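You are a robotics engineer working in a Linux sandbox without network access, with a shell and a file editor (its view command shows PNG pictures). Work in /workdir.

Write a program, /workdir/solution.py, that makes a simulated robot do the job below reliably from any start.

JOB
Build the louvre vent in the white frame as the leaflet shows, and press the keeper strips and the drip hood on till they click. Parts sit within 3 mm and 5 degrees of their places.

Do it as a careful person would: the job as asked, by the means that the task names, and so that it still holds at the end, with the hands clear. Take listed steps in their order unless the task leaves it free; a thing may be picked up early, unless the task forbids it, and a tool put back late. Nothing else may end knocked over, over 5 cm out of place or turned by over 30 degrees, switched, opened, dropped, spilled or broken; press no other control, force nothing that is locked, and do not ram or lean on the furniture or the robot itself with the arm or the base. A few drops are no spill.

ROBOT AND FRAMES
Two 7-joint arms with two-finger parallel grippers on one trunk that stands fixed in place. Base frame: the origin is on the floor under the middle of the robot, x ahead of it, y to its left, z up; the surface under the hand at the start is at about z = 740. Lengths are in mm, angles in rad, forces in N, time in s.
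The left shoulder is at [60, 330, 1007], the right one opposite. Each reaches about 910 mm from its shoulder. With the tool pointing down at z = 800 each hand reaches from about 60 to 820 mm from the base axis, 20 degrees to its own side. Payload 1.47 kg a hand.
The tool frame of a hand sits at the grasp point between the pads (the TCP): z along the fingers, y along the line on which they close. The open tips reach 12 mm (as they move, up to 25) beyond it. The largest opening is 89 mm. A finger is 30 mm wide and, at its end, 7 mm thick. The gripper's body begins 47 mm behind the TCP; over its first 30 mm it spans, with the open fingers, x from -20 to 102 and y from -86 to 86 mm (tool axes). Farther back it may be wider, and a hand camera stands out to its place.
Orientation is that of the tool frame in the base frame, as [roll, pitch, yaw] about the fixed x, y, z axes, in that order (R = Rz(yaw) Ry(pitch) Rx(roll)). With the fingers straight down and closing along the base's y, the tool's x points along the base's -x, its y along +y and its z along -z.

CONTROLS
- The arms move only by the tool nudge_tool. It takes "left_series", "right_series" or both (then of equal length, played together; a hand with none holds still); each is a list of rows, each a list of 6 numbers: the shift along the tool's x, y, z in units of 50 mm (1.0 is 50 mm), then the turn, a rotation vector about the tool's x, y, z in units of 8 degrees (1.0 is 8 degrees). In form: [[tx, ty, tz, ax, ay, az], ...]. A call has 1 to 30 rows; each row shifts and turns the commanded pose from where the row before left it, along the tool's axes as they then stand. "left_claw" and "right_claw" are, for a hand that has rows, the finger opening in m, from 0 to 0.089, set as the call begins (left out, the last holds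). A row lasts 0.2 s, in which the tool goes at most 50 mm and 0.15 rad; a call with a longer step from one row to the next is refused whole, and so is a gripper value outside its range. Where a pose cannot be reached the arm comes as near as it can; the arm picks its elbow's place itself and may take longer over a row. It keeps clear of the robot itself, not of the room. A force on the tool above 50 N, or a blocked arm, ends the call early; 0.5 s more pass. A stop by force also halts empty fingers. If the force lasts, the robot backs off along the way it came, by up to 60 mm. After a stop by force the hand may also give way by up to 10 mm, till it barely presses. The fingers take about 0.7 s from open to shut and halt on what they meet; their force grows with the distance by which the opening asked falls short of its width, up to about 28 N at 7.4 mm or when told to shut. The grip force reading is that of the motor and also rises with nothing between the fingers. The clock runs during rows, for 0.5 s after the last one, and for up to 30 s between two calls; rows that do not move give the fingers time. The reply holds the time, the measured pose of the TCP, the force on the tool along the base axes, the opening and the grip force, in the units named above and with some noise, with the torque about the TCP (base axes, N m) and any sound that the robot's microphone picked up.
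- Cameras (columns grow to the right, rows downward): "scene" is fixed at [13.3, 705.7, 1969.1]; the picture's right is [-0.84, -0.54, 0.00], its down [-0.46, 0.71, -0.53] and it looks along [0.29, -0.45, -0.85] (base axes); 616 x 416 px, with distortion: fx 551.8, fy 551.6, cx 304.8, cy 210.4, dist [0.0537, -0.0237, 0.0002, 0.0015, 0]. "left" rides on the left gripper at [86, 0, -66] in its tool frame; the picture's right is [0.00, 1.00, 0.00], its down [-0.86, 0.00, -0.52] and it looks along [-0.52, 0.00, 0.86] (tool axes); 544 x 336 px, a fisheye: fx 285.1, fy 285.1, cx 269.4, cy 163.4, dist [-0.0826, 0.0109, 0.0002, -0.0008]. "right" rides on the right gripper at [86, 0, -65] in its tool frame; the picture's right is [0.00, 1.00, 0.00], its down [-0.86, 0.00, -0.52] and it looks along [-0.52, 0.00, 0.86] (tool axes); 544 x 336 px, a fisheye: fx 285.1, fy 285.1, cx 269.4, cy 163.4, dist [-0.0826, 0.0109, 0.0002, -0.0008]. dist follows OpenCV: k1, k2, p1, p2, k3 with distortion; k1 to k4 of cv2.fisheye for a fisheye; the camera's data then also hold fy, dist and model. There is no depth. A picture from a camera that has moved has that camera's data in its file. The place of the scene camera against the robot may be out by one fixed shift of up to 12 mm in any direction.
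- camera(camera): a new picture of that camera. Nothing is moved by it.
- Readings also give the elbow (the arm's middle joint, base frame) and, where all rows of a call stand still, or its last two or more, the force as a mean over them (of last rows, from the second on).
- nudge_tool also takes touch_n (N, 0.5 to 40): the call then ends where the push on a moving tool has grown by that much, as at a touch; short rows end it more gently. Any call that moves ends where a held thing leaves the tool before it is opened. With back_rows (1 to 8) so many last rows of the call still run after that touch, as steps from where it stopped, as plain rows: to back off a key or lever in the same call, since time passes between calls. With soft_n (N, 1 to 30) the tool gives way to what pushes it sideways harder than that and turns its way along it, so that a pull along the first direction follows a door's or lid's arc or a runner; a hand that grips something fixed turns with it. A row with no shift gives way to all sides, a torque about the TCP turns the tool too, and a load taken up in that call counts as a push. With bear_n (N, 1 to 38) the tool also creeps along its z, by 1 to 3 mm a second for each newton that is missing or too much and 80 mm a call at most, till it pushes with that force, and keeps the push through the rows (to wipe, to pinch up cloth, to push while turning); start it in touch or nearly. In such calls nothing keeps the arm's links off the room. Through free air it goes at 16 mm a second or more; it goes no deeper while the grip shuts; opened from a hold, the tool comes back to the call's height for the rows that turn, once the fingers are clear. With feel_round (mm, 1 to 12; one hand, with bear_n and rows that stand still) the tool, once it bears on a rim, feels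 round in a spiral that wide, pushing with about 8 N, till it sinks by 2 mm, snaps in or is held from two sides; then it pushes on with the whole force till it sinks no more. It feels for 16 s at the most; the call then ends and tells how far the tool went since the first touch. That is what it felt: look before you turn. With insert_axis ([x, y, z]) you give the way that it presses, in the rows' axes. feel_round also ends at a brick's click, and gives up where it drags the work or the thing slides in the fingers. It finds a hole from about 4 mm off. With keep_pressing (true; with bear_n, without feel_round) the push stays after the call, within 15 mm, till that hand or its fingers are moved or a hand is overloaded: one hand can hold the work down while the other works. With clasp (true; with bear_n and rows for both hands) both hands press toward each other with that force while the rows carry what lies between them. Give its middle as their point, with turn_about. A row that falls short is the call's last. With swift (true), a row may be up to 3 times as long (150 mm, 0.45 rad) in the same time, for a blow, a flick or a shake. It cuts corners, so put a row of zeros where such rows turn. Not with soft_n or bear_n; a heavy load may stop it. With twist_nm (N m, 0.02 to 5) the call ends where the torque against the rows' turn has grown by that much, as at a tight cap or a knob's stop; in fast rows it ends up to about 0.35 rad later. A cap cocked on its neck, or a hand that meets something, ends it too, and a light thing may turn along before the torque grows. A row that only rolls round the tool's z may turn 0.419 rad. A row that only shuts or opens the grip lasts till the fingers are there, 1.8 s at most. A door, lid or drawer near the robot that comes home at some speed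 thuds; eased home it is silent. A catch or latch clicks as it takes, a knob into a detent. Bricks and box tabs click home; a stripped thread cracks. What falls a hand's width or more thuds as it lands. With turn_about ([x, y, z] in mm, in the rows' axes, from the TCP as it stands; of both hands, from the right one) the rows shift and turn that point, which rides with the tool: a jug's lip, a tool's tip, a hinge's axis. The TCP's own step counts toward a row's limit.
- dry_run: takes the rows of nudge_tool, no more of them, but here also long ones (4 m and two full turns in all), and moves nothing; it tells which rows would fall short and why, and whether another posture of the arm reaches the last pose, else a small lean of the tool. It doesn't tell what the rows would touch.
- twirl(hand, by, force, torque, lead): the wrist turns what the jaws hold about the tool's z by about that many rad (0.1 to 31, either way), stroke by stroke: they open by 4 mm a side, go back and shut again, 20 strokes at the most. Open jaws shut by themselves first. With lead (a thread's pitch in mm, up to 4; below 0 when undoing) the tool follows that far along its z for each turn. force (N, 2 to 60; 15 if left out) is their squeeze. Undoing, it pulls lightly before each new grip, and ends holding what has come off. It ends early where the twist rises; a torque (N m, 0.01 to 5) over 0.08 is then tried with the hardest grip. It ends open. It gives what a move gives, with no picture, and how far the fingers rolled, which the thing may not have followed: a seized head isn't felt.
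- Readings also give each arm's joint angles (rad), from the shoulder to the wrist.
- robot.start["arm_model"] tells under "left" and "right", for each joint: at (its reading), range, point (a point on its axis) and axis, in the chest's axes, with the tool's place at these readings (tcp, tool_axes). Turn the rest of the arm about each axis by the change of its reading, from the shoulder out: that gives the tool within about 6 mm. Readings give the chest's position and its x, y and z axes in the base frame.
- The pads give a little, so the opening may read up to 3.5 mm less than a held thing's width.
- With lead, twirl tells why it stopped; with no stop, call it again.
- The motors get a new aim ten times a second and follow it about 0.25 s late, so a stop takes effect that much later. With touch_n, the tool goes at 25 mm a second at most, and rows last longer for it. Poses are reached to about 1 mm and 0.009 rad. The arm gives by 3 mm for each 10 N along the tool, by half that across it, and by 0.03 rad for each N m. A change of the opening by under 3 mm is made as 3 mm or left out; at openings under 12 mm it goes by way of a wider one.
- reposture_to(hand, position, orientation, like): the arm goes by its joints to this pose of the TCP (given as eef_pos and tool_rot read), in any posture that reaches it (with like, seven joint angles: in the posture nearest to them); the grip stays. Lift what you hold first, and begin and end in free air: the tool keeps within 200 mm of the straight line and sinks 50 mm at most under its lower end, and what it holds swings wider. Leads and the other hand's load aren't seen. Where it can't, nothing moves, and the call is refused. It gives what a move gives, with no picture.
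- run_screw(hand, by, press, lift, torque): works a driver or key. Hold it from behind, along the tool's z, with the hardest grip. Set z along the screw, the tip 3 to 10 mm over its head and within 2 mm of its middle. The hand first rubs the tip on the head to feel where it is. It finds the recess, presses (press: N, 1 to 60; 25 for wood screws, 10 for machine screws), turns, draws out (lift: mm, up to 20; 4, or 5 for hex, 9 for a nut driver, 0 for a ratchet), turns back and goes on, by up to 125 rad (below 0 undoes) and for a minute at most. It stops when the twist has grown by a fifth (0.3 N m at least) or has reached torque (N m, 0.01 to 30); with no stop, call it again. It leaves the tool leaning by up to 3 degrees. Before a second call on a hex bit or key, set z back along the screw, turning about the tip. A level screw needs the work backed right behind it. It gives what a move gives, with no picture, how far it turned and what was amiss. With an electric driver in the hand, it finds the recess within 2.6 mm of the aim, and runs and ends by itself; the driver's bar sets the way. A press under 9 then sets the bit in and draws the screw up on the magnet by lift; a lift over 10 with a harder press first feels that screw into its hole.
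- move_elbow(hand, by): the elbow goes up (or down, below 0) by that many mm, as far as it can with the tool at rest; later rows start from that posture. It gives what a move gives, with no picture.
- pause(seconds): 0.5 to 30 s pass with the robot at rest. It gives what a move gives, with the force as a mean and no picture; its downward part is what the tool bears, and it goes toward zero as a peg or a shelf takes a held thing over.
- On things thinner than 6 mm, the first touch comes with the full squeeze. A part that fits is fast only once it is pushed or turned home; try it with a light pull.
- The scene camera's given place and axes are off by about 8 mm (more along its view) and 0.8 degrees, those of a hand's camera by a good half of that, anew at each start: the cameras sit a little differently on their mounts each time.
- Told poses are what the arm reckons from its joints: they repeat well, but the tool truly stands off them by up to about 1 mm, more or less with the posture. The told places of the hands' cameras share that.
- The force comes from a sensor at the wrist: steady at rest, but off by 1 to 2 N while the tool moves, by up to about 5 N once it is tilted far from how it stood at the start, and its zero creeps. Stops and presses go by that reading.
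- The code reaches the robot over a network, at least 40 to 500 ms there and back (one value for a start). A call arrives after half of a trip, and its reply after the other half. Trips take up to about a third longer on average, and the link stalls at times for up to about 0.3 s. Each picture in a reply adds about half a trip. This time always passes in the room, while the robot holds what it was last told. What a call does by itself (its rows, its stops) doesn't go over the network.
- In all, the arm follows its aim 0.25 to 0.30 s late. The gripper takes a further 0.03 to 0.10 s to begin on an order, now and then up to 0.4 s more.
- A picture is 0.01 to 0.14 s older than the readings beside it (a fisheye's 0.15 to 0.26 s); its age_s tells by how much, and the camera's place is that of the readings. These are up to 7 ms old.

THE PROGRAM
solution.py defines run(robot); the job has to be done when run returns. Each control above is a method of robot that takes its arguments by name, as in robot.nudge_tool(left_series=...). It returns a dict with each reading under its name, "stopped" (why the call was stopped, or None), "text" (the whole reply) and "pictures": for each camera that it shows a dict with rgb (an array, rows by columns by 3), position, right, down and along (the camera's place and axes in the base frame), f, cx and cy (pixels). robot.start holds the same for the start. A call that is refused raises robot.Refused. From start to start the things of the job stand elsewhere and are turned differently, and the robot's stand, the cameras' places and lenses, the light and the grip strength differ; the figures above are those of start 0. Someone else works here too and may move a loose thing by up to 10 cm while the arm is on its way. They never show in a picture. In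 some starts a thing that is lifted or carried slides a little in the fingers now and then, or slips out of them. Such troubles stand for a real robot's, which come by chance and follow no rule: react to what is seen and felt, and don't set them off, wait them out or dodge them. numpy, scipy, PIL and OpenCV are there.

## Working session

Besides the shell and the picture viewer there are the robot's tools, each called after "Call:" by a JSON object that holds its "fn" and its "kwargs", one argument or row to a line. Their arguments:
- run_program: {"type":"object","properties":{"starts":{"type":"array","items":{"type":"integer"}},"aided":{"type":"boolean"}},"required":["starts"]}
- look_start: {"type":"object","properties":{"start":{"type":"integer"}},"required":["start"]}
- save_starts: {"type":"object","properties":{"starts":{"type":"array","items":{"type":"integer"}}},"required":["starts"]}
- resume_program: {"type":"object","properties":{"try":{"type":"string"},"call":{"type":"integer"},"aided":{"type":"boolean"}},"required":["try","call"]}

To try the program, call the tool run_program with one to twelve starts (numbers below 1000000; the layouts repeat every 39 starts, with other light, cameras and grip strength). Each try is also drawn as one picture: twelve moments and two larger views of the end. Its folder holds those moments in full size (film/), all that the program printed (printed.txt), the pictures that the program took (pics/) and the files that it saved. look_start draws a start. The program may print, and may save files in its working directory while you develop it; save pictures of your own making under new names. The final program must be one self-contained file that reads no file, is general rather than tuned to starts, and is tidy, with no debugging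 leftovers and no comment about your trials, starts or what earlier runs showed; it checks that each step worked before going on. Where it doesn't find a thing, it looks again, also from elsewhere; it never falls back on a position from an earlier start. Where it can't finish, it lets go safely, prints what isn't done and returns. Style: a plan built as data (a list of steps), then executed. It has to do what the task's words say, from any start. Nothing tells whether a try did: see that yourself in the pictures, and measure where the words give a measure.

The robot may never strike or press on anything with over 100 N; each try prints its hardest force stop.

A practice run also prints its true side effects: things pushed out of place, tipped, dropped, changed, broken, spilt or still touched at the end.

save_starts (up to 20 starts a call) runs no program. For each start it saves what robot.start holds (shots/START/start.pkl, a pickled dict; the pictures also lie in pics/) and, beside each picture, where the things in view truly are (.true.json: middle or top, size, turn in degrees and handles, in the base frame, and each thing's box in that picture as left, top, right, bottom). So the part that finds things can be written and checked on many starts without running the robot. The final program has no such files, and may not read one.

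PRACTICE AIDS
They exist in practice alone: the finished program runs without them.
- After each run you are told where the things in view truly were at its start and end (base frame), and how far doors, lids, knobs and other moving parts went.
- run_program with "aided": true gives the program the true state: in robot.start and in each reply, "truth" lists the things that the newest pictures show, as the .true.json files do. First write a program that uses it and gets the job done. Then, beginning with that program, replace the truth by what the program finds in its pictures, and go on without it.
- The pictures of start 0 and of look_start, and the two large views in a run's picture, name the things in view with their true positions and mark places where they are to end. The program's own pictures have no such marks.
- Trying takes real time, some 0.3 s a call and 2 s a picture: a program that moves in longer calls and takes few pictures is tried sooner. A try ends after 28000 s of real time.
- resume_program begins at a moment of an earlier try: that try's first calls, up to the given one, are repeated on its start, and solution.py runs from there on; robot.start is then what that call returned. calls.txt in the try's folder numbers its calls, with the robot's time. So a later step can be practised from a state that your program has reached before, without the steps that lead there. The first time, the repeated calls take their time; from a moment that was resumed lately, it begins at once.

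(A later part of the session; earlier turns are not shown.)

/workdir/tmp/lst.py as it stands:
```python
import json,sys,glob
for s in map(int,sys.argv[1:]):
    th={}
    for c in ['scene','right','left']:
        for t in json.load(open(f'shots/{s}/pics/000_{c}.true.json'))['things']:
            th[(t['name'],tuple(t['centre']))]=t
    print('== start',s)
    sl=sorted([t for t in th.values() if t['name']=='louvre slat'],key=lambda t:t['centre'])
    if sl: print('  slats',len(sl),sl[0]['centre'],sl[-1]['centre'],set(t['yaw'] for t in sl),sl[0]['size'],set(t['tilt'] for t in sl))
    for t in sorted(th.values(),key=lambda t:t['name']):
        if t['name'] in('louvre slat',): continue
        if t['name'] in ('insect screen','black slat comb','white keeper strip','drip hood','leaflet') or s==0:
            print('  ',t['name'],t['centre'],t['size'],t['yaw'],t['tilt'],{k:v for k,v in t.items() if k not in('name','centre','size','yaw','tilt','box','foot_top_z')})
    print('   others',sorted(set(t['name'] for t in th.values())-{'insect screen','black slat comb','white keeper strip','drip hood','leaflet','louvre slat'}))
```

Call:
{"fn": "save_starts", "kwargs": {
  "starts": [20,21,22,23,24,25,26,27,28,29,30,31,32,33,34,35,36,37,38,39]
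}}

```text
shots/20: start.pkl, pics/000_scene.true.json, pics/000_right.true.json, pics/000_left.true.json
shots/21: start.pkl, pics/000_scene.true.json, pics/000_right.true.json, pics/000_left.true.json
shots/22: start.pkl, pics/000_scene.true.json, pics/000_right.true.json, pics/000_left.true.json
shots/23: start.pkl, pics/000_scene.true.json, pics/000_right.true.json, pics/000_left.true.json
shots/24: start.pkl, pics/000_scene.true.json, pics/000_right.true.json, pics/000_left.true.json
shots/25: start.pkl, pics/000_scene.true.json, pics/000_right.true.json, pics/000_left.true.json
shots/26: start.pkl, pics/000_scene.true.json, pics/000_right.true.json, pics/000_left.true.json
shots/27: start.pkl, pics/000_scene.true.json, pics/000_right.true.json, pics/000_left.true.json
shots/28: start.pkl, pics/000_scene.true.json, pics/000_right.true.json, pics/000_left.true.json
shots/29: start.pkl, pics/000_scene.true.json, pics/000_right.true.json, pics/000_left.true.json
shots/30: start.pkl, pics/000_scene.true.json, pics/000_right.true.json, pics/000_left.true.json
shots/31: start.pkl, pics/000_scene.true.json, pics/000_right.true.json, pics/000_left.true.json
shots/32: start.pkl, pics/000_scene.true.json, pics/000_right.true.json, pics/000_left.true.json
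shots/33: start.pkl, pics/000_scene.true.json, pics/000_right.true.json, pics/000_left.true.json
shots/34: start.pkl, pics/000_scene.true.json, pics/000_right.true.json, pics/000_left.true.json
shots/35: start.pkl, pics/000_scene.true.json, pics/000_right.true.json, pics/000_left.true.json
shots/36: start.pkl, pics/000_scene.true.json, pics/000_right.true.json, pics/000_left.true.json
shots/37: start.pkl, pics/000_scene.true.json, pics/000_right.true.json, pics/000_left.true.json
shots/38: start.pkl, pics/000_scene.true.json, pics/000_right.true.json, pics/000_left.true.json
shots/39: start.pkl, pics/000_scene.true.json, pics/000_right.true.json, pics/000_left.true.json
```

```bash
cd /workdir; python3 tmp/lst.py $(seq 20 39) | grep -v others | sed 's/\[[0-9.]*, [0-9.]*, [0-9.]*\] \(-\?[0-9.]*\) 0 {}/\1/'
```

```text
== start 20
  slats 7 [431.0, 255.0, 764.0] [611.0, 255.0, 764.0] {-90.0} [188.0, 3.0, 38.0] {0}
   black slat comb [531.0, -176.0, 767.0] -90.0
   black slat comb [531.0, -228.0, 767.0] -90.0
   drip hood [839.0, -332.0, 747.0] 18.0
   insect screen [599.0, -404.0, 748.0] 96.0
   white keeper strip [663.0, 260.0, 746.0] 1.0
   white keeper strip [717.0, 274.0, 746.0] -2.0
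== start 21
  slats 7 [331.0, 305.0, 764.0] [511.0, 305.0, 764.0] {-90.0} [188.0, 3.0, 38.0] {0}
   black slat comb [431.0, -126.0, 767.0] -90.0
   black slat comb [431.0, -178.0, 767.0] -90.0
   drip hood [658.0, -301.0, 747.0] -70.0
   insect screen [479.0, -376.0, 748.0] -92.0
   leaflet [811.0, 53.0, 873.0] -102.0
   white keeper strip [558.0, 332.0, 746.0] -179.0
   white keeper strip [712.0, 367.0, 746.0] -114.0
== start 22
  slats 7 [431.0, 405.0, 764.0] [611.0, 405.0, 764.0] {-90.0} [188.0, 3.0, 38.0] {0}
   black slat comb [531.0, -26.0, 767.0] -90.0
   black slat comb [531.0, -78.0, 767.0] -90.0
   drip hood [756.0, 42.0, 747.0] 79.0
   insect screen [531.0, -286.0, 748.0] -119.0
   white keeper strip [386.0, 514.0, 746.0] -2.0
   white keeper strip [722.0, 334.0, 746.0] -166.0
== start 23
  slats 7 [431.0, 255.0, 764.0] [611.0, 255.0, 764.0] {-90.0} [188.0, 3.0, 38.0] {0}
   black slat comb [531.0, -176.0, 767.0] -90.0
   black slat comb [656.0, -315.0, 763.0] -178.0
   drip hood [764.0, -332.0, 747.0] 29.0
   insect screen [510.0, -434.0, 748.0] -151.0
   white keeper strip [662.0, 292.0, 746.0] 2.0
   white keeper strip [803.0, 295.0, 746.0] 75.0
== start 24
  slats 7 [331.0, 305.0, 764.0] [511.0, 305.0, 764.0] {-90.0} [188.0, 3.0, 38.0] {0}
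   black slat comb [426.0, -102.0, 763.0] -88.0
   black slat comb [431.0, -178.0, 767.0] -90.0
   drip hood [700.0, -240.0, 747.0] 7.0
   insect screen [417.0, -359.0, 748.0] -58.0
   white keeper strip [635.0, 392.0, 746.0] 56.0
   white keeper strip [644.0, 182.0, 746.0] -6.0
== start 25
  slats 7 [381.0, 255.0, 764.0] [561.0, 255.0, 764.0] {-90.0} [188.0, 3.0, 38.0] {0}
   black slat comb [481.0, -176.0, 767.0] -90.0
   black slat comb [481.0, -228.0, 767.0] -90.0
   drip hood [643.0, -253.0, 747.0] -109.0
   insect screen [443.0, -438.0, 748.0] 161.0
   white keeper strip [612.0, 266.0, 746.0] -4.0
   white keeper strip [704.0, 25.0, 746.0] 176.0
== start 26
  slats 7 [331.0, 205.0, 764.0] [511.0, 205.0, 764.0] {-90.0} [188.0, 3.0, 38.0] {0}
   black slat comb [641.0, -220.0, 763.0] 0.0
   black slat comb [431.0, -278.0, 767.0] -90.0
   drip hood [724.0, -384.0, 747.0] -14.0
   insect screen [450.0, -464.0, 748.0] 118.0
   white keeper strip [562.0, 199.0, 746.0] -8.0
   white keeper strip [650.0, 93.0, 746.0] 175.0
== start 27
  slats 7 [431.0, 305.0, 764.0] [611.0, 305.0, 764.0] {-90.0} [188.0, 3.0, 38.0] {0}
   black slat comb [531.0, -126.0, 767.0] -90.0
   black slat comb [531.0, -178.0, 767.0] -90.0
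   drip hood [782.0, -321.0, 747.0] -13.0
   insect screen [514.0, -388.0, 748.0] 125.0
   white keeper strip [665.0, 322.0, 746.0] -3.0
   white keeper strip [818.0, 394.0, 746.0] -13.0
== start 28
  slats 7 [381.0, 305.0, 764.0] [561.0, 305.0, 764.0] {-90.0} [188.0, 3.0, 38.0] {0}
   black slat comb [481.0, -126.0, 767.0] -90.0
   black slat comb [362.0, 71.0, 763.0] 174.0
   drip hood [709.0, -240.0, 747.0] -126.0
   insect screen [530.0, -371.0, 748.0] 16.0
   white keeper strip [627.0, 328.0, 746.0] 4.0
   white keeper strip [702.0, 312.0, 746.0] -7.0
== start 29
  slats 7 [431.0, 205.0, 764.0] [611.0, 205.0, 764.0] {-90.0} [188.0, 3.0, 38.0] {0}
   black slat comb [400.0, -44.0, 763.0] 168.0
   black slat comb [460.0, -314.0, 763.0] 26.0
   drip hood [704.0, -227.0, 747.0] 60.0
   insect screen [724.0, -432.0, 748.0] -72.0
   white keeper strip [697.0, 227.0, 746.0] 18.0
   white keeper strip [732.0, -10.0, 746.0] 178.0
== start 30
  slats 7 [481.0, 205.0, 764.0] [661.0, 205.0, 764.0] {-90.0} [188.0, 3.0, 38.0] {0}
   black slat comb [769.0, -168.0, 763.0] -6.0
   black slat comb [581.0, -278.0, 767.0] -90.0
   drip hood [747.0, -384.0, 747.0] 109.0
   insect screen [556.0, -429.0, 748.0] 137.0
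   white keeper strip [716.0, 261.0, 746.0] 4.0
   white keeper strip [785.0, 207.0, 746.0] -2.0
== start 31
  slats 7 [381.0, 355.0, 764.0] [561.0, 355.0, 764.0] {-90.0} [188.0, 3.0, 38.0] {0}
   black slat comb [481.0, -76.0, 767.0] -90.0
   black slat comb [481.0, -128.0, 767.0] -90.0
   drip hood [753.0, -211.0, 747.0] -166.0
   insect screen [496.0, -337.0, 748.0] -127.0
   white keeper strip [605.0, 347.0, 746.0] -2.0
   white keeper strip [745.0, 378.0, 746.0] -107.0
== start 32
  slats 7 [531.0, 405.0, 764.0] [711.0, 405.0, 764.0] {-90.0} [188.0, 3.0, 38.0] {0}
   black slat comb [631.0, -26.0, 767.0] -90.0
   black slat comb [631.0, -78.0, 767.0] -90.0
   drip hood [818.0, -29.0, 747.0] 75.0
   insect screen [593.0, -279.0, 748.0] 147.0
   white keeper strip [766.0, 430.0, 746.0] -4.0
   white keeper strip [917.0, 471.0, 746.0] -84.0
== start 33
  slats 7 [481.0, 255.0, 764.0] [661.0, 255.0, 764.0] {-90.0} [188.0, 3.0, 38.0] {0}
   black slat comb [547.0, -300.0, 763.0] -91.0
   black slat comb [581.0, -228.0, 767.0] -90.0
   drip hood [726.0, -268.0, 747.0] -89.0
   insect screen [555.0, -430.0, 748.0] 77.0
   white keeper strip [709.0, 128.0, 746.0] 87.0
   white keeper strip [806.0, 286.0, 746.0] -106.0
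== start 34
  slats 7 [481.0, 205.0, 764.0] [661.0, 205.0, 764.0] {-90.0} [188.0, 3.0, 38.0] {0}
   black slat comb [581.0, -226.0, 767.0] -90.0
   black slat comb [581.0, -278.0, 767.0] -90.0
   drip hood [733.0, -370.0, 747.0] -6.0
   insect screen [520.0, -470.0, 748.0] 1.0
   white keeper strip [710.0, 230.0, 746.0] -4.0
   white keeper strip [886.0, 193.0, 746.0] -71.0
== start 35
  slats 7 [481.0, 255.0, 764.0] [661.0, 255.0, 764.0] {-90.0} [188.0, 3.0, 38.0] {0}
   black slat comb [581.0, -176.0, 767.0] -90.0
   black slat comb [581.0, -228.0, 767.0] -90.0
   drip hood [797.0, -233.0, 747.0] 20.0
   insect screen [553.0, -338.0, 748.0] -92.0
   white keeper strip [707.0, 243.0, 746.0] -8.0
   white keeper strip [779.0, 239.0, 746.0] -11.0
== start 36
  slats 7 [331.0, 305.0, 764.0] [511.0, 305.0, 764.0] {-90.0} [188.0, 3.0, 38.0] {0}
   black slat comb [431.0, -126.0, 767.0] -90.0
   black slat comb [431.0, -178.0, 767.0] -90.0
   drip hood [685.0, -286.0, 747.0] 151.0
   insect screen [441.0, -347.0, 748.0] 57.0
   white keeper strip [554.0, 290.0, 746.0] 1.0
   white keeper strip [660.0, 218.0, 746.0] -7.0
== start 37
  slats 7 [381.0, 255.0, 764.0] [561.0, 255.0, 764.0] {-90.0} [188.0, 3.0, 38.0] {0}
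   black slat comb [481.0, -176.0, 767.0] -90.0
   black slat comb [481.0, -228.0, 767.0] -90.0
   drip hood [692.0, -238.0, 747.0] 59.0
   insect screen [523.0, -366.0, 748.0] 168.0
   white keeper strip [618.0, 236.0, 746.0] -6.0
   white keeper strip [710.0, 286.0, 746.0] 175.0
== start 38
  slats 7 [531.0, 305.0, 764.0] [711.0, 305.0, 764.0] {-90.0} [188.0, 3.0, 38.0] {0}
   black slat comb [631.0, -126.0, 767.0] -90.0
   black slat comb [631.0, -178.0, 767.0] -90.0
   drip hood [738.0, -293.0, 747.0] 92.0
   insect screen [590.0, -326.0, 748.0] -175.0
   white keeper strip [766.0, 370.0, 746.0] -171.0
   white keeper strip [891.0, 238.0, 746.0] 17.0
== start 39
  slats 7 [331.0, 405.0, 764.0] [511.0, 405.0, 764.0] {-90.0} [188.0, 3.0, 38.0] {0}
   black slat comb [431.0, -26.0, 767.0] -90.0
   black slat comb [431.0, -78.0, 767.0] -90.0
   drip hood [711.0, -124.0, 747.0] -152.0
   insect screen [409.0, -259.0, 748.0] 4.0
   leaflet [782.0, 250.0, 873.0] -83.0
   white keeper strip [583.0, 412.0, 746.0] 2.0
   white keeper strip [633.0, 219.0, 746.0] 0.0
```

```bash
cd /workdir; python3 -c "
import pickle
for i in range(40):
    s=pickle.load(open(f'shots/{i}/start.pkl','rb'))
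    p=s['pictures']
    print(i,s['left_eef_pos'],s['right_eef_pos'],s['left_joint angles'][:3],s['right_joint angles'][:3],p['left']['f'],p['left']['rgb'].shape,p['right']['f'],p['left']['model'],p['scene']['position'], s['chest position'])
"
```

```text
0 [435.8, 324.9, 1031.6] [387.5, -54.9, 1089.1] [0.92, -0.499, -0.738] [0.632, -0.171, 0.059] 285.1 (336, 544, 3) 285.1 fisheye [  13.3  705.7 1969.1] [0.1, 0.0, 1006.9]
1 [417.7, 332.8, 1042.6] [387.1, -59.1, 1085.4] [-1.023, -0.634, 0.77] [0.616, -0.182, 0.068] 285.1 (336, 544, 3) 285.1 fisheye [  77.6 -674.1 1461.5] [-0.1, 0.1, 1007.0]
2 [378.2, 573.7, 1068.1] [423.6, -187.7, 1068.8] [-0.719, -0.267, 0.056] [1.435, -0.497, -0.831] 285.1 (336, 544, 3) 285.1 fisheye [-399.8 1016.9 2116. ] [0.2, -0.0, 1006.9]
3 [429.2, 172.3, 1073.5] [360.8, -152.6, 1109.0] [0.684, -0.271, -0.243] [1.012, -0.463, -0.356] 285.1 (336, 544, 3) 285.1 fisheye [   66.7 -1150.7  1675.4] [-0.1, 0.1, 1007.0]
4 [423.3, 300.5, 1052.4] [450.6, -104.4, 1003.6] [0.955, -0.534, -0.682] [0.531, -0.082, -0.005] 285.1 (336, 544, 3) 285.1 fisheye [-172.5 -977.3 2175.5] [-0.0, -0.1, 1007.0]
5 [393.6, 243.0, 1056.4] [455.7, -75.2, 1012.6] [1.166, -0.63, -0.675] [0.499, -0.021, 0.072] 285.1 (336, 544, 3) 285.1 fisheye [   12.2 -1025.9  1621.2] [-0.1, 0.1, 1007.0]
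6 [369.5, 278.8, 1109.5] [458.6, -60.0, 1021.2] [1.236, -0.784, -0.653] [0.527, 0.012, 0.07] 285.1 (336, 544, 3) 285.1 fisheye [ 428.7  886.2 1533.7] [0.0, 0.0, 1007.1]
7 [425.8, 180.9, 1053.3] [440.1, -143.3, 1029.3] [0.682, -0.297, -0.257] [1.456, -0.309, -0.88] 285.1 (336, 544, 3) 285.1 fisheye [ 397.3 -881.2 1602.9] [-0.0, 0.1, 1007.0]
8 [420.0, 194.2, 1021.0] [433.5, -161.9, 1013.8] [0.67, -0.328, -0.271] [1.447, -0.386, -0.888] 285.1 (336, 544, 3) 285.1 fisheye [  30.7  607.3 1964.8] [0.0, -0.2, 1007.1]
9 [428.9, 173.2, 1061.5] [417.9, -196.6, 1054.0] [0.688, -0.274, -0.248] [1.417, -0.541, -0.829] 285.1 (336, 544, 3) 285.1 fisheye [  19.1  950.5 2252.5] [-0.2, -0.0, 1006.8]
10 [452.0, 225.4, 1027.2] [419.7, -194.5, 1024.3] [1.295, -0.415, -0.878] [1.407, -0.527, -0.853] 285.1 (336, 544, 3) 285.1 fisheye [ 252.4  494.  1704.9] [0.1, 0.0, 1006.9]
11 [439.9, 300.8, 1009.9] [452.2, -98.9, 1053.3] [0.939, -0.452, -0.731] [0.531, -0.084, 0.002] 285.1 (336, 544, 3) 285.1 fisheye [  14.5 1124.9 1648.9] [0.0, 0.0, 1007.0]
12 [405.7, 223.2, 1076.8] [450.3, -104.8, 1007.6] [1.464, -0.686, -0.819] [0.531, -0.086, -0.007] 285.1 (336, 544, 3) 285.1 fisheye [-220.  -954.6 2290.2] [-0.2, -0.0, 1007.0]
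13 [442.5, 135.3, 1009.7] [387.8, -252.4, 1074.8] [0.703, -0.164, -0.216] [1.286, -0.721, -0.723] 285.1 (336, 544, 3) 285.1 fisheye [ -68.   676.9 2323.4] [-0.1, 0.0, 1007.0]
14 [441.1, 392.1, 1017.9] [462.9, -10.6, 1015.1] [-0.614, -0.337, 0.394] [0.511, 0.126, 0.169] 285.1 (336, 544, 3) 285.1 fisheye [-195.   672.1 1430.6] [0.1, 0.0, 1006.9]
15 [400.0, 231.8, 1054.5] [488.5, -109.2, 1041.8] [1.435, -0.733, -0.82] [0.4, 0.01, 0.077] 285.1 (336, 544, 3) 285.1 fisheye [ -66.9 -938.9 2191.1] [-0.1, -0.1, 1006.9]
16 [390.2, 248.9, 1088.3] [448.0, -114.7, 1039.3] [1.449, -0.796, -0.777] [0.625, -0.12, -0.112] 285.1 (336, 544, 3) 285.1 fisheye [ 242.6  790.3 2040.4] [0.0, 0.0, 1007.1]
17 [424.0, 184.6, 1052.6] [383.5, -78.9, 1108.6] [1.054, -0.361, -0.567] [0.703, -0.225, -0.037] 285.1 (336, 544, 3) 285.1 fisheye [  253.2 -1013.5  1742.6] [-0.1, 0.0, 1007.1]
18 [487.9, 217.6, 1001.9] [366.7, -137.1, 1106.4] [1.669, -0.438, -1.229] [1.011, -0.414, -0.346] 285.1 (336, 544, 3) 285.1 fisheye [ 311.1  528.3 1708.6] [-0.2, 0.2, 1007.0]
19 [394.9, 242.4, 1086.4] [429.6, -172.0, 1040.3] [0.614, -0.469, -0.274] [1.438, -0.433, -0.859] 285.1 (336, 544, 3) 285.1 fisheye [  76.6  855.6 1760.2] [-0.0, -0.0, 1007.1]
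20 [352.9, 603.5, 1012.3] [369.9, -128.5, 1103.3] [-0.691, -0.258, -0.054] [1.025, -0.389, -0.353] 285.1 (336, 544, 3) 285.1 fisheye [ 120.2  447.9 1764.6] [0.2, -0.2, 1006.9]
21 [399.4, 233.4, 1057.8] [449.7, -108.3, 1006.3] [1.337, -0.674, -0.771] [0.501, -0.093, 0.016] 285.1 (336, 544, 3) 285.1 fisheye [ 381.4  802.7 1542.2] [-0.1, -0.1, 1006.9]
22 [367.0, 282.7, 1109.9] [519.2, -17.5, 1052.4] [1.182, -0.777, -0.628] [0.208, 0.298, 0.476] 285.1 (336, 544, 3) 285.1 fisheye [  97.3  765.7 1535.9] [0.1, 0.0, 1006.9]
23 [409.6, 215.3, 1027.0] [369.3, -129.9, 1083.9] [0.658, -0.394, -0.29] [1.054, -0.407, -0.38] 285.1 (336, 544, 3) 285.1 fisheye [ 212.2 -853.8 1491.4] [0.1, -0.0, 1007.2]
24 [410.2, 213.9, 1065.7] [381.4, -88.5, 1106.1] [1.466, -0.651, -0.836] [0.82, -0.253, -0.148] 285.1 (336, 544, 3) 285.1 fisheye [ 288.  -773.1 1584.6] [0.0, 0.1, 1007.0]
25 [351.3, 173.1, 1102.1] [375.4, -109.3, 1088.2] [1.068, -0.548, -0.408] [0.855, -0.321, -0.202] 285.1 (336, 544, 3) 285.1 fisheye [ 141.4 -849.  1454.3] [-0.2, -0.0, 1006.9]
26 [376.9, 107.0, 1087.4] [403.1, -227.3, 1064.5] [0.897, -0.318, -0.236] [1.344, -0.644, -0.771] 285.1 (336, 544, 3) 285.1 fisheye [  -78.6 -1148.9  2168.8] [0.1, 0.0, 1007.0]
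27 [393.1, 243.8, 1063.7] [428.2, -176.6, 1047.0] [1.15, -0.625, -0.658] [1.464, -0.469, -0.871] 285.1 (336, 544, 3) 285.1 fisheye [  30.  -675.9 2072.6] [0.1, 0.0, 1006.8]
28 [413.5, 208.2, 1072.4] [446.4, -122.8, 1005.9] [1.229, -0.497, -0.696] [0.703, -0.129, -0.199] 285.1 (336, 544, 3) 285.1 fisheye [  98.7  721.3 1446.6] [0.0, 0.1, 1007.0]
29 [373.2, 119.9, 1084.8] [424.3, -184.7, 1036.5] [1.059, -0.372, -0.379] [1.421, -0.489, -0.85] 285.1 (336, 544, 3) 285.1 fisheye [ 205.2  655.4 1410.1] [0.0, -0.1, 1007.1]
30 [372.2, 580.3, 1082.4] [464.2, -282.6, 1018.6] [-0.864, -0.269, 0.161] [1.206, -0.433, -0.927] 285.1 (336, 544, 3) 285.1 fisheye [ 178.6  539.  1755.3] [0.1, -0.2, 1007.2]
31 [394.3, 241.6, 1109.1] [385.1, -72.3, 1065.7] [0.757, -0.475, -0.368] [0.712, -0.218, -0.038] 285.1 (336, 544, 3) 285.1 fisheye [  284.4 -1354.4  2037.9] [-0.0, 0.1, 1007.1]
32 [378.0, 266.9, 1086.5] [453.5, -89.6, 1042.9] [1.169, -0.723, -0.649] [0.471, -0.061, 0.072] 285.1 (336, 544, 3) 285.1 fisheye [ 398.4  730.9 1664.1] [-0.0, 0.1, 1007.1]
33 [348.9, 607.8, 1080.3] [426.2, -181.0, 1016.9] [-0.93, -0.267, 0.14] [1.428, -0.468, -0.874] 285.1 (336, 544, 3) 285.1 fisheye [ 301.6  803.  1608.2] [0.1, -0.1, 1007.0]
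34 [446.0, 123.8, 1057.2] [438.6, -247.7, 1109.6] [0.925, -0.155, -0.4] [1.667, -0.744, -0.944] 285.1 (336, 544, 3) 285.1 fisheye [ 318.   935.5 1685.1] [0.1, 0.1, 1007.1]
35 [348.0, 179.3, 1107.3] [416.9, -201.0, 1012.7] [0.913, -0.538, -0.304] [1.396, -0.55, -0.86] 285.1 (336, 544, 3) 285.1 fisheye [ 476.  -691.7 1567.1] [0.1, 0.1, 1006.8]
36 [415.7, 204.4, 1083.7] [367.7, -134.3, 1078.6] [0.656, -0.358, -0.258] [1.058, -0.422, -0.389] 285.1 (336, 544, 3) 285.1 fisheye [ 120.  -722.7 1463.8] [-0.1, 0.0, 1007.1]
37 [454.8, 231.9, 1059.9] [361.9, -150.7, 1090.5] [1.192, -0.377, -0.792] [1.016, -0.466, -0.367] 285.1 (336, 544, 3) 285.1 fisheye [-381.4 -819.2 2215.3] [-0.2, 0.1, 1007.1]
38 [329.1, 627.1, 1099.5] [425.3, -182.6, 1058.0] [-0.983, -0.26, 0.124] [1.443, -0.483, -0.843] 285.1 (336, 544, 3) 285.1 fisheye [ 222.9 -730.9 1998.3] [-0.2, -0.2, 1007.1]
39 [461.8, 391.1, 1015.1] [462.3, -16.6, 1106.7] [-0.396, -0.246, 0.222] [0.438, 0.129, 0.246] 285.1 (336, 544, 3) 285.1 fisheye [ 303.5 -610.1 1556.1] [0.2, -0.1, 1007.1]
```

```bash
mkdir -p /workdir/dev; cd /workdir; cat > dev/lib0.py <<'E'
import numpy as np, math, pickle, os
from scipy.spatial.transform import Rotation as Rot
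np.set_printoptions(precision=2, suppress=True, linewidth=160)
def rz(a): return Rot.from_euler('z',a,degrees=True).as_matrix()
def ry(a): return Rot.from_euler('y',a,degrees=True).as_matrix()
def rx(a): return Rot.from_euler('x',a,degrees=True).as_matrix()
DOWN=np.diag([-1.,1.,-1.])
class Bot:
    def __init__(s,robot):
        s.r=robot; s.last=dict(robot.start); s.n=0
    def upd(s,rep):
        s.last.update(rep); s.n+=1
        return rep
    def pose(s,h):
        return np.array(s.last[h+'_eef_pos'],float), Rot.from_euler('xyz',s.last[h+'_tool_rot']).as_matrix()
    def rows(s,p0,R0,p1,R1,step=45,turn=0.14,nmin=1):
        rv=Rot.from_matrix(R0.T@R1).as_rotvec()
        n=max(nmin,int(math.ceil(np.linalg.norm(p1-p0)/step)),int(math.ceil(np.linalg.norm(rv)/turn)))
        out=[];R=R0
        dR=Rot.from_rotvec(rv/n).as_matrix()
        for i in range(n):
            out.append([float(v) for v in list(R.T@(p1-p0)/n/50)+list(rv/n/math.radians(8))])
            R=R@dR
        return out
    def go(s,h,p,R=None,claw=None,step=45,turn=0.14,still=0,quiet=False,**kw):
        p0,R0=s.pose(h)
        if R is None: R=R0
        p=np.array(p,float)
        rows=s.rows(p0,R0,p,R,step,turn)+[[0.]*6]*still
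        while rows:
            a={h+'_series':rows[:30]}; rows=rows[30:]
            if claw is not None: a[h+'_claw']=claw/1000
            rep=s.upd(s.r.nudge_tool(**a,**kw))
            if rep['stopped']: break
        p1,R1=s.pose(h)
        if not quiet: print(h,'go',p,'err',p1-p,'rot',np.degrees(Rot.from_matrix(R1@R.T).as_rotvec()),'F',rep[h+'_ft_force'],'gap',rep[h+'_finger_gap'],rep['stopped'],'t',rep['time_s'])
        return rep
    def claw(s,h,mm,n=1):
        rep=s.upd(s.r.nudge_tool(**{h+'_series':[[0.]*6]*n,h+'_claw':mm/1000}))
        print(h,'claw',mm,'gap',rep[h+'_finger_gap'],'grip',rep[h+'_grip_force'],'F',rep[h+'_ft_force'],rep['stopped'])
        return rep
    def pic(s,c):
        rep=s.r.camera(camera=c); s.last.update({k:v for k,v in rep.items() if k!='pictures'})
        return rep['pictures'][c]
CAM=np.array([86,0,-65.5])
E
cat > dev/e1.py <<'E'
def run(robot):
    b=Bot(robot)
    print(os.getcwd(), os.listdir('.'))
    print([m for m in dir(robot) if not m.startswith('_')])
    # leaflet start 0
    L=rz(7)
    c=np.array([750,246,873.])
    R=L@ry(-30)@DOWN
    n=L@np.array([-0.89,0,0.45]); u=L@np.array([0,1.,0]); v=L@np.array([0.45,0,0.89])
    first=True
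    for du,dv,d in [(0,40,300),(130,90,180),(0,90,180),(-130,90,180),(-130,10,180),(0,10,180),(130,10,180),(100,-50,190),(-80,-50,190)]:
        cam=c+u*du+v*dv+n*d
        rep=b.go('left',cam-R@CAM,R,still=1)
        if first: print(rep['text'],rep.keys(),rep.get('pictures',{}).keys())
        rep=robot.camera(camera='left')
        if first: print(rep['text'],rep.keys())
        first=False
E
cat dev/lib0.py dev/e1.py > solution.py
```

```text
(no output)
```

Call:
{"fn": "run_program", "kwargs": {
  "starts": [0]
}}

```text
start 0: the program ran to its end; ended at 20 s after 18 calls; force stops 0; side effects: none; picture: runs/004_start0/film.png
truly, at the start (base frame, mm): insect screen middle [409.0, -259.0, 748.0], turned 4.0 degrees; black slat comb middle [431.0, -26.0, 767.0], turned -90.0 degrees; black slat comb middle [431.0, -78.0, 767.0], turned -90.0 degrees; louvre slat middle [331.0, 405.0, 764.0], turned -90.0 degrees; louvre slat middle [361.0, 405.0, 764.0], turned -90.0 degrees; louvre slat middle [391.0, 405.0, 764.0], turned -90.0 degrees; louvre slat middle [421.0, 405.0, 764.0], turned -90.0 degrees; louvre slat middle [451.0, 405.0, 764.0], turned -90.0 degrees; louvre slat middle [481.0, 405.0, 764.0], turned -90.0 degrees; louvre slat middle [511.0, 405.0, 764.0], turned -90.0 degrees; white keeper strip middle [583.0, 412.0, 746.0], turned 2.0 degrees; white keeper strip middle [633.0, 219.0, 746.0], turned 0.0 degrees; drip hood middle [711.0, -124.0, 747.0], turned -152.0 degrees; leaflet middle [782.0, 250.0, 873.0], turned -83.0 degrees; label middle [479.0, 665.0, 815.0], turned -90.0 degrees; label feeder middle [517.0, 665.0, 777.0], turned -90.0 degrees
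truly, at the end (base frame, mm): insect screen middle [409.0, -259.0, 748.0], turned 4.0 degrees; black slat comb middle [431.0, -26.0, 767.0], turned -90.0 degrees; black slat comb middle [431.0, -78.0, 767.0], turned -90.0 degrees; louvre slat middle [331.0, 405.0, 764.0], turned -90.0 degrees; louvre slat middle [361.0, 405.0, 764.0], turned -90.0 degrees; louvre slat middle [391.0, 405.0, 764.0], turned -90.0 degrees; louvre slat middle [421.0, 405.0, 764.0], turned -90.0 degrees; louvre slat middle [451.0, 405.0, 764.0], turned -90.0 degrees; louvre slat middle [481.0, 405.0, 764.0], turned -90.0 degrees; louvre slat middle [511.0, 405.0, 764.0], turned -90.0 degrees; white keeper strip middle [583.0, 412.0, 746.0], turned 2.0 degrees; white keeper strip middle [633.0, 219.0, 746.0], turned 0.0 degrees; drip hood middle [711.0, -124.0, 747.0], turned -152.0 degrees; leaflet middle [782.0, 250.0, 873.0], turned -83.0 degrees
/workdir/runs/004_start0 ['.link', 'solution.py', 'printed.txt', 'pics']
['Refused', 'start']
left go [ 609.28  228.72 1029.88] err [ 0.02  0.18 -0.38] rot [-0.1   0.2  -0.25] F [0.0, 0.1, 0.5] gap 88.9 None t 1.9
time_s: 1.9
left_eef_pos: [609.3, 228.9, 1029.5]
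left_tool_rot: [-3.14, 0.52, -3.023]
left_ft_force: [0.0, 0.1, 0.5]
left_torque: [-0.02, -0.03, -0.07]
left_finger_gap: 88.9
left_grip_force: 0.1
left_joint angles: [0.97, -0.072, -0.733, 2.105, -0.374, 0.625, -2.545]
left_elbow: [99.0, 335.1, 1302.2]
right_eef_pos: [387.5, -54.9, 1089.1]
right_tool_rot: [3.142, 0.0, -3.141]
right_ft_force: [-0.1, 0.3, -0.2]
right_torque: [-0.04, -0.01, 0.0]
right_finger_gap: 88.9
right_grip_force: 0.0
right_joint angles: [0.632, -0.171, 0.059, 1.874, 0.01, 1.438, -2.452]
right_elbow: [60.0, -325.9, 1305.1]
left joints allow a turn about the tool's z of: [0.524, -5.585]
chest position: [0.1, 0.0, 1006.9]
chest axes: [[1.0, -0.0001, 0.0], [0.0001, 1.0, 0.0], [0.0, 0.0, 1.0]] dict_keys(['stopped', 'text', 'time_s', 'left_eef_pos', 'left_tool_rot', 'left_ft_force', 'left_torque', 'left_finger_gap', 'left_grip_force', 'left_joint angles', 'left_elbow', 'right_eef_pos', 'right_tool_rot', 'right_ft_force', 'right_torque', 'right_finger_gap', 'right_grip_force', 'right_joint angles', 'right_elbow', "left joints allow a turn about the tool's z of", 'chest position', 'chest axes', 'pictures']) dict_keys([])
taken dict_keys(['stopped', 'text', 'taken', 'pictures'])
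left go [ 721.78  373.51 1020.38] err [0.12 1.59 0.22] rot [ 0.18 -0.    0.18] F [-0.3, 0.1, 0.2] gap 88.9 None t 4.2
left go [ 737.62  244.48 1020.38] err [-0.22 -0.18  1.02] rot [ 0.18 -0.    0.13] F [-0.1, 0.3, 0.4] gap 88.9 None t 6.9
left go [ 753.46  115.45 1020.38] err [-0.76 -0.85  0.02] rot [-0.25 -0.23  0.09] F [-0.3, 0.1, 0.1] gap 88.9 None t 8.8
left go [717.73 111.06 949.18] err [1.47 0.14 0.92] rot [ 0.03 -0.02 -0.07] F [-0.1, 0.2, 0.3] gap 88.9 None t 11.2
left go [701.89 240.09 949.18] err [-0.19  0.41 -0.88] rot [ 0.02  0.09 -0.07] F [-0.1, 0.2, 0.0] gap 88.9 None t 13.1
left go [686.05 369.12 949.18] err [-0.75 -0.32  0.52] rot [-0.17 -0.04 -0.02] F [0.0, 0.1, 0.1] gap 88.9 None t 15.2
left go [654.07 334.97 900.28] err [ 0.13 -0.77 -0.08] rot [-0.08 -0.03  0.04] F [-0.2, 0.4, 0.3] gap 88.9 None t 16.9
left go [676.01 156.31 900.28] err [ 0.49  0.19 -0.78] rot [-0.08 -0.03  0.04] F [-0.1, 0.4, 0.2] gap 88.9 None t 19.1
```

```bash
cd /workdir; ls runs/004_start0 runs/004_start0/pics; cat runs/004_start0/calls.txt | head; cat > dev/mont.py <<'E'
import sys
from PIL import Image, ImageDraw
# usage: mont.py out cols scale files...
out=sys.argv[1]; cols=int(sys.argv[2]); sc=float(sys.argv[3]); fs=sys.argv[4:]
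ims=[Image.open(f).convert('RGB') for f in fs]
import os
if os.environ.get('ROT'): ims=[m.rotate(180) for m in ims]
if os.environ.get('CROP'): ims=[m.crop(tuple(map(int,os.environ['CROP'].split(',')))) for m in ims]
w=int(max(m.width for m in ims)*sc); h=int(max(m.height for m in ims)*sc)
W=Image.new('RGB',(w*cols,h*((len(ims)+cols-1)//cols)))
for i,m in enumerate(ims):
    m=m.resize((int(m.width*sc),int(m.height*sc)),Image.LANCZOS)
    ImageDraw.Draw(m).text((3,3),fs[i].split('/')[-1],fill=(255,255,0))
    W.paste(m,(w*(i%cols),h*(i//cols)))
W.save(out)
E
ROT=1 python3 dev/mont.py tmp/a.png 3 1.2 runs/004_start0/pics/*left.png
```

```text
runs/004_start0:
calls.txt
film
film.png
pics
printed.txt
solution.py

runs/004_start0/pics:
000_left.json
000_left.png
000_right.json
000_right.png
000_scene.json
000_scene.png
002_left.json
002_left.png
004_left.json
004_left.png
007_left.json
007_left.png
009_left.json
009_left.png
011_left.json
011_left.png
014_left.json
014_left.png
016_left.json
016_left.png
018_left.json
018_left.png
021_left.json
021_left.png
1 1.9 s nudge_tool
2 2.1 s camera
3 4.2 s nudge_tool
4 4.5 s camera
5 6.9 s nudge_tool
6 7.1 s camera
7 8.8 s nudge_tool
8 9.0 s camera
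9 11.2 s nudge_tool
10 11.5 s camera
```

View /workdir/tmp/a.png

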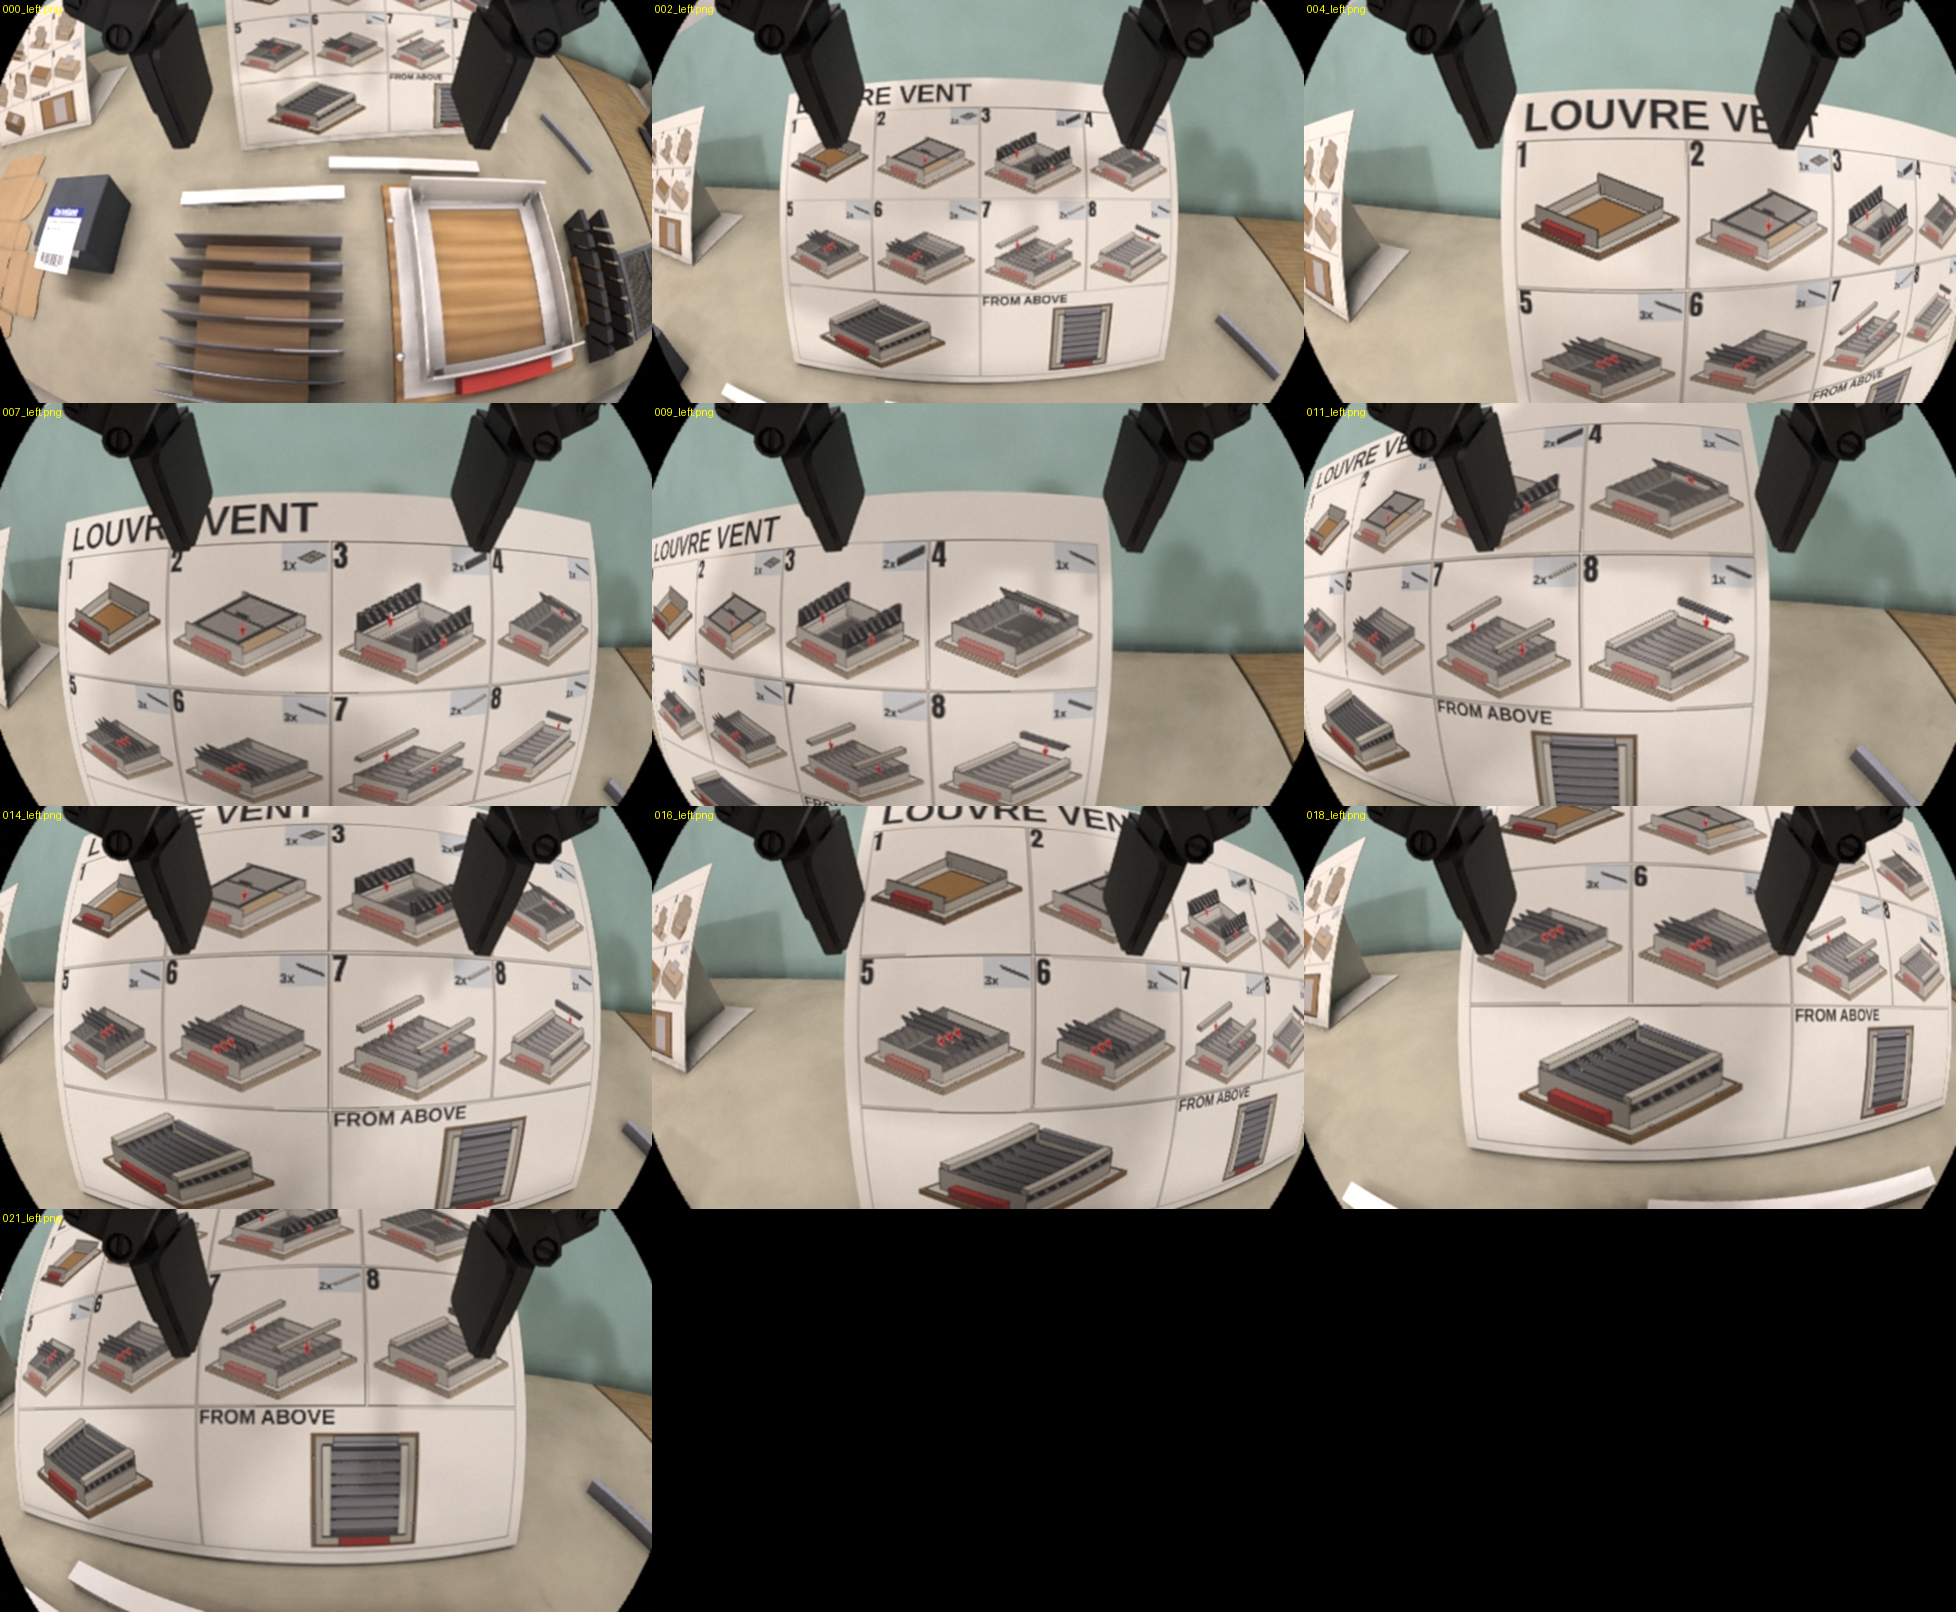

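```bash
cd /workdir; python3 -c "
from PIL import Image
P='runs/004_start0/pics/'
L=[('007_left',(135,115,275,235)),('007_left',(275,110,415,230)),('009_left',(230,110,370,230)),('016_left',(165,125,305,245)),('014_left',(138,125,278,245)),('014_left',(275,125,415,245)),('011_left',(232,125,372,245)),('018_left',(170,165,370,285)),('021_left',(235,170,375,290))]
W=Image.new('RGB',(1960,1500))
for i,(f,b) in enumerate(L):
    m=Image.open(P+f+'.png').rotate(180).crop(b); s=4.2 if b[2]-b[0]<150 else 3.2
    m=m.resize((int(m.width*s),int(m.height*s)),Image.LANCZOS)
    W.paste(m,(650*(i%3),500*(i//3)))
W.save('tmp/a.png')
"
```

```text
(no output)
```

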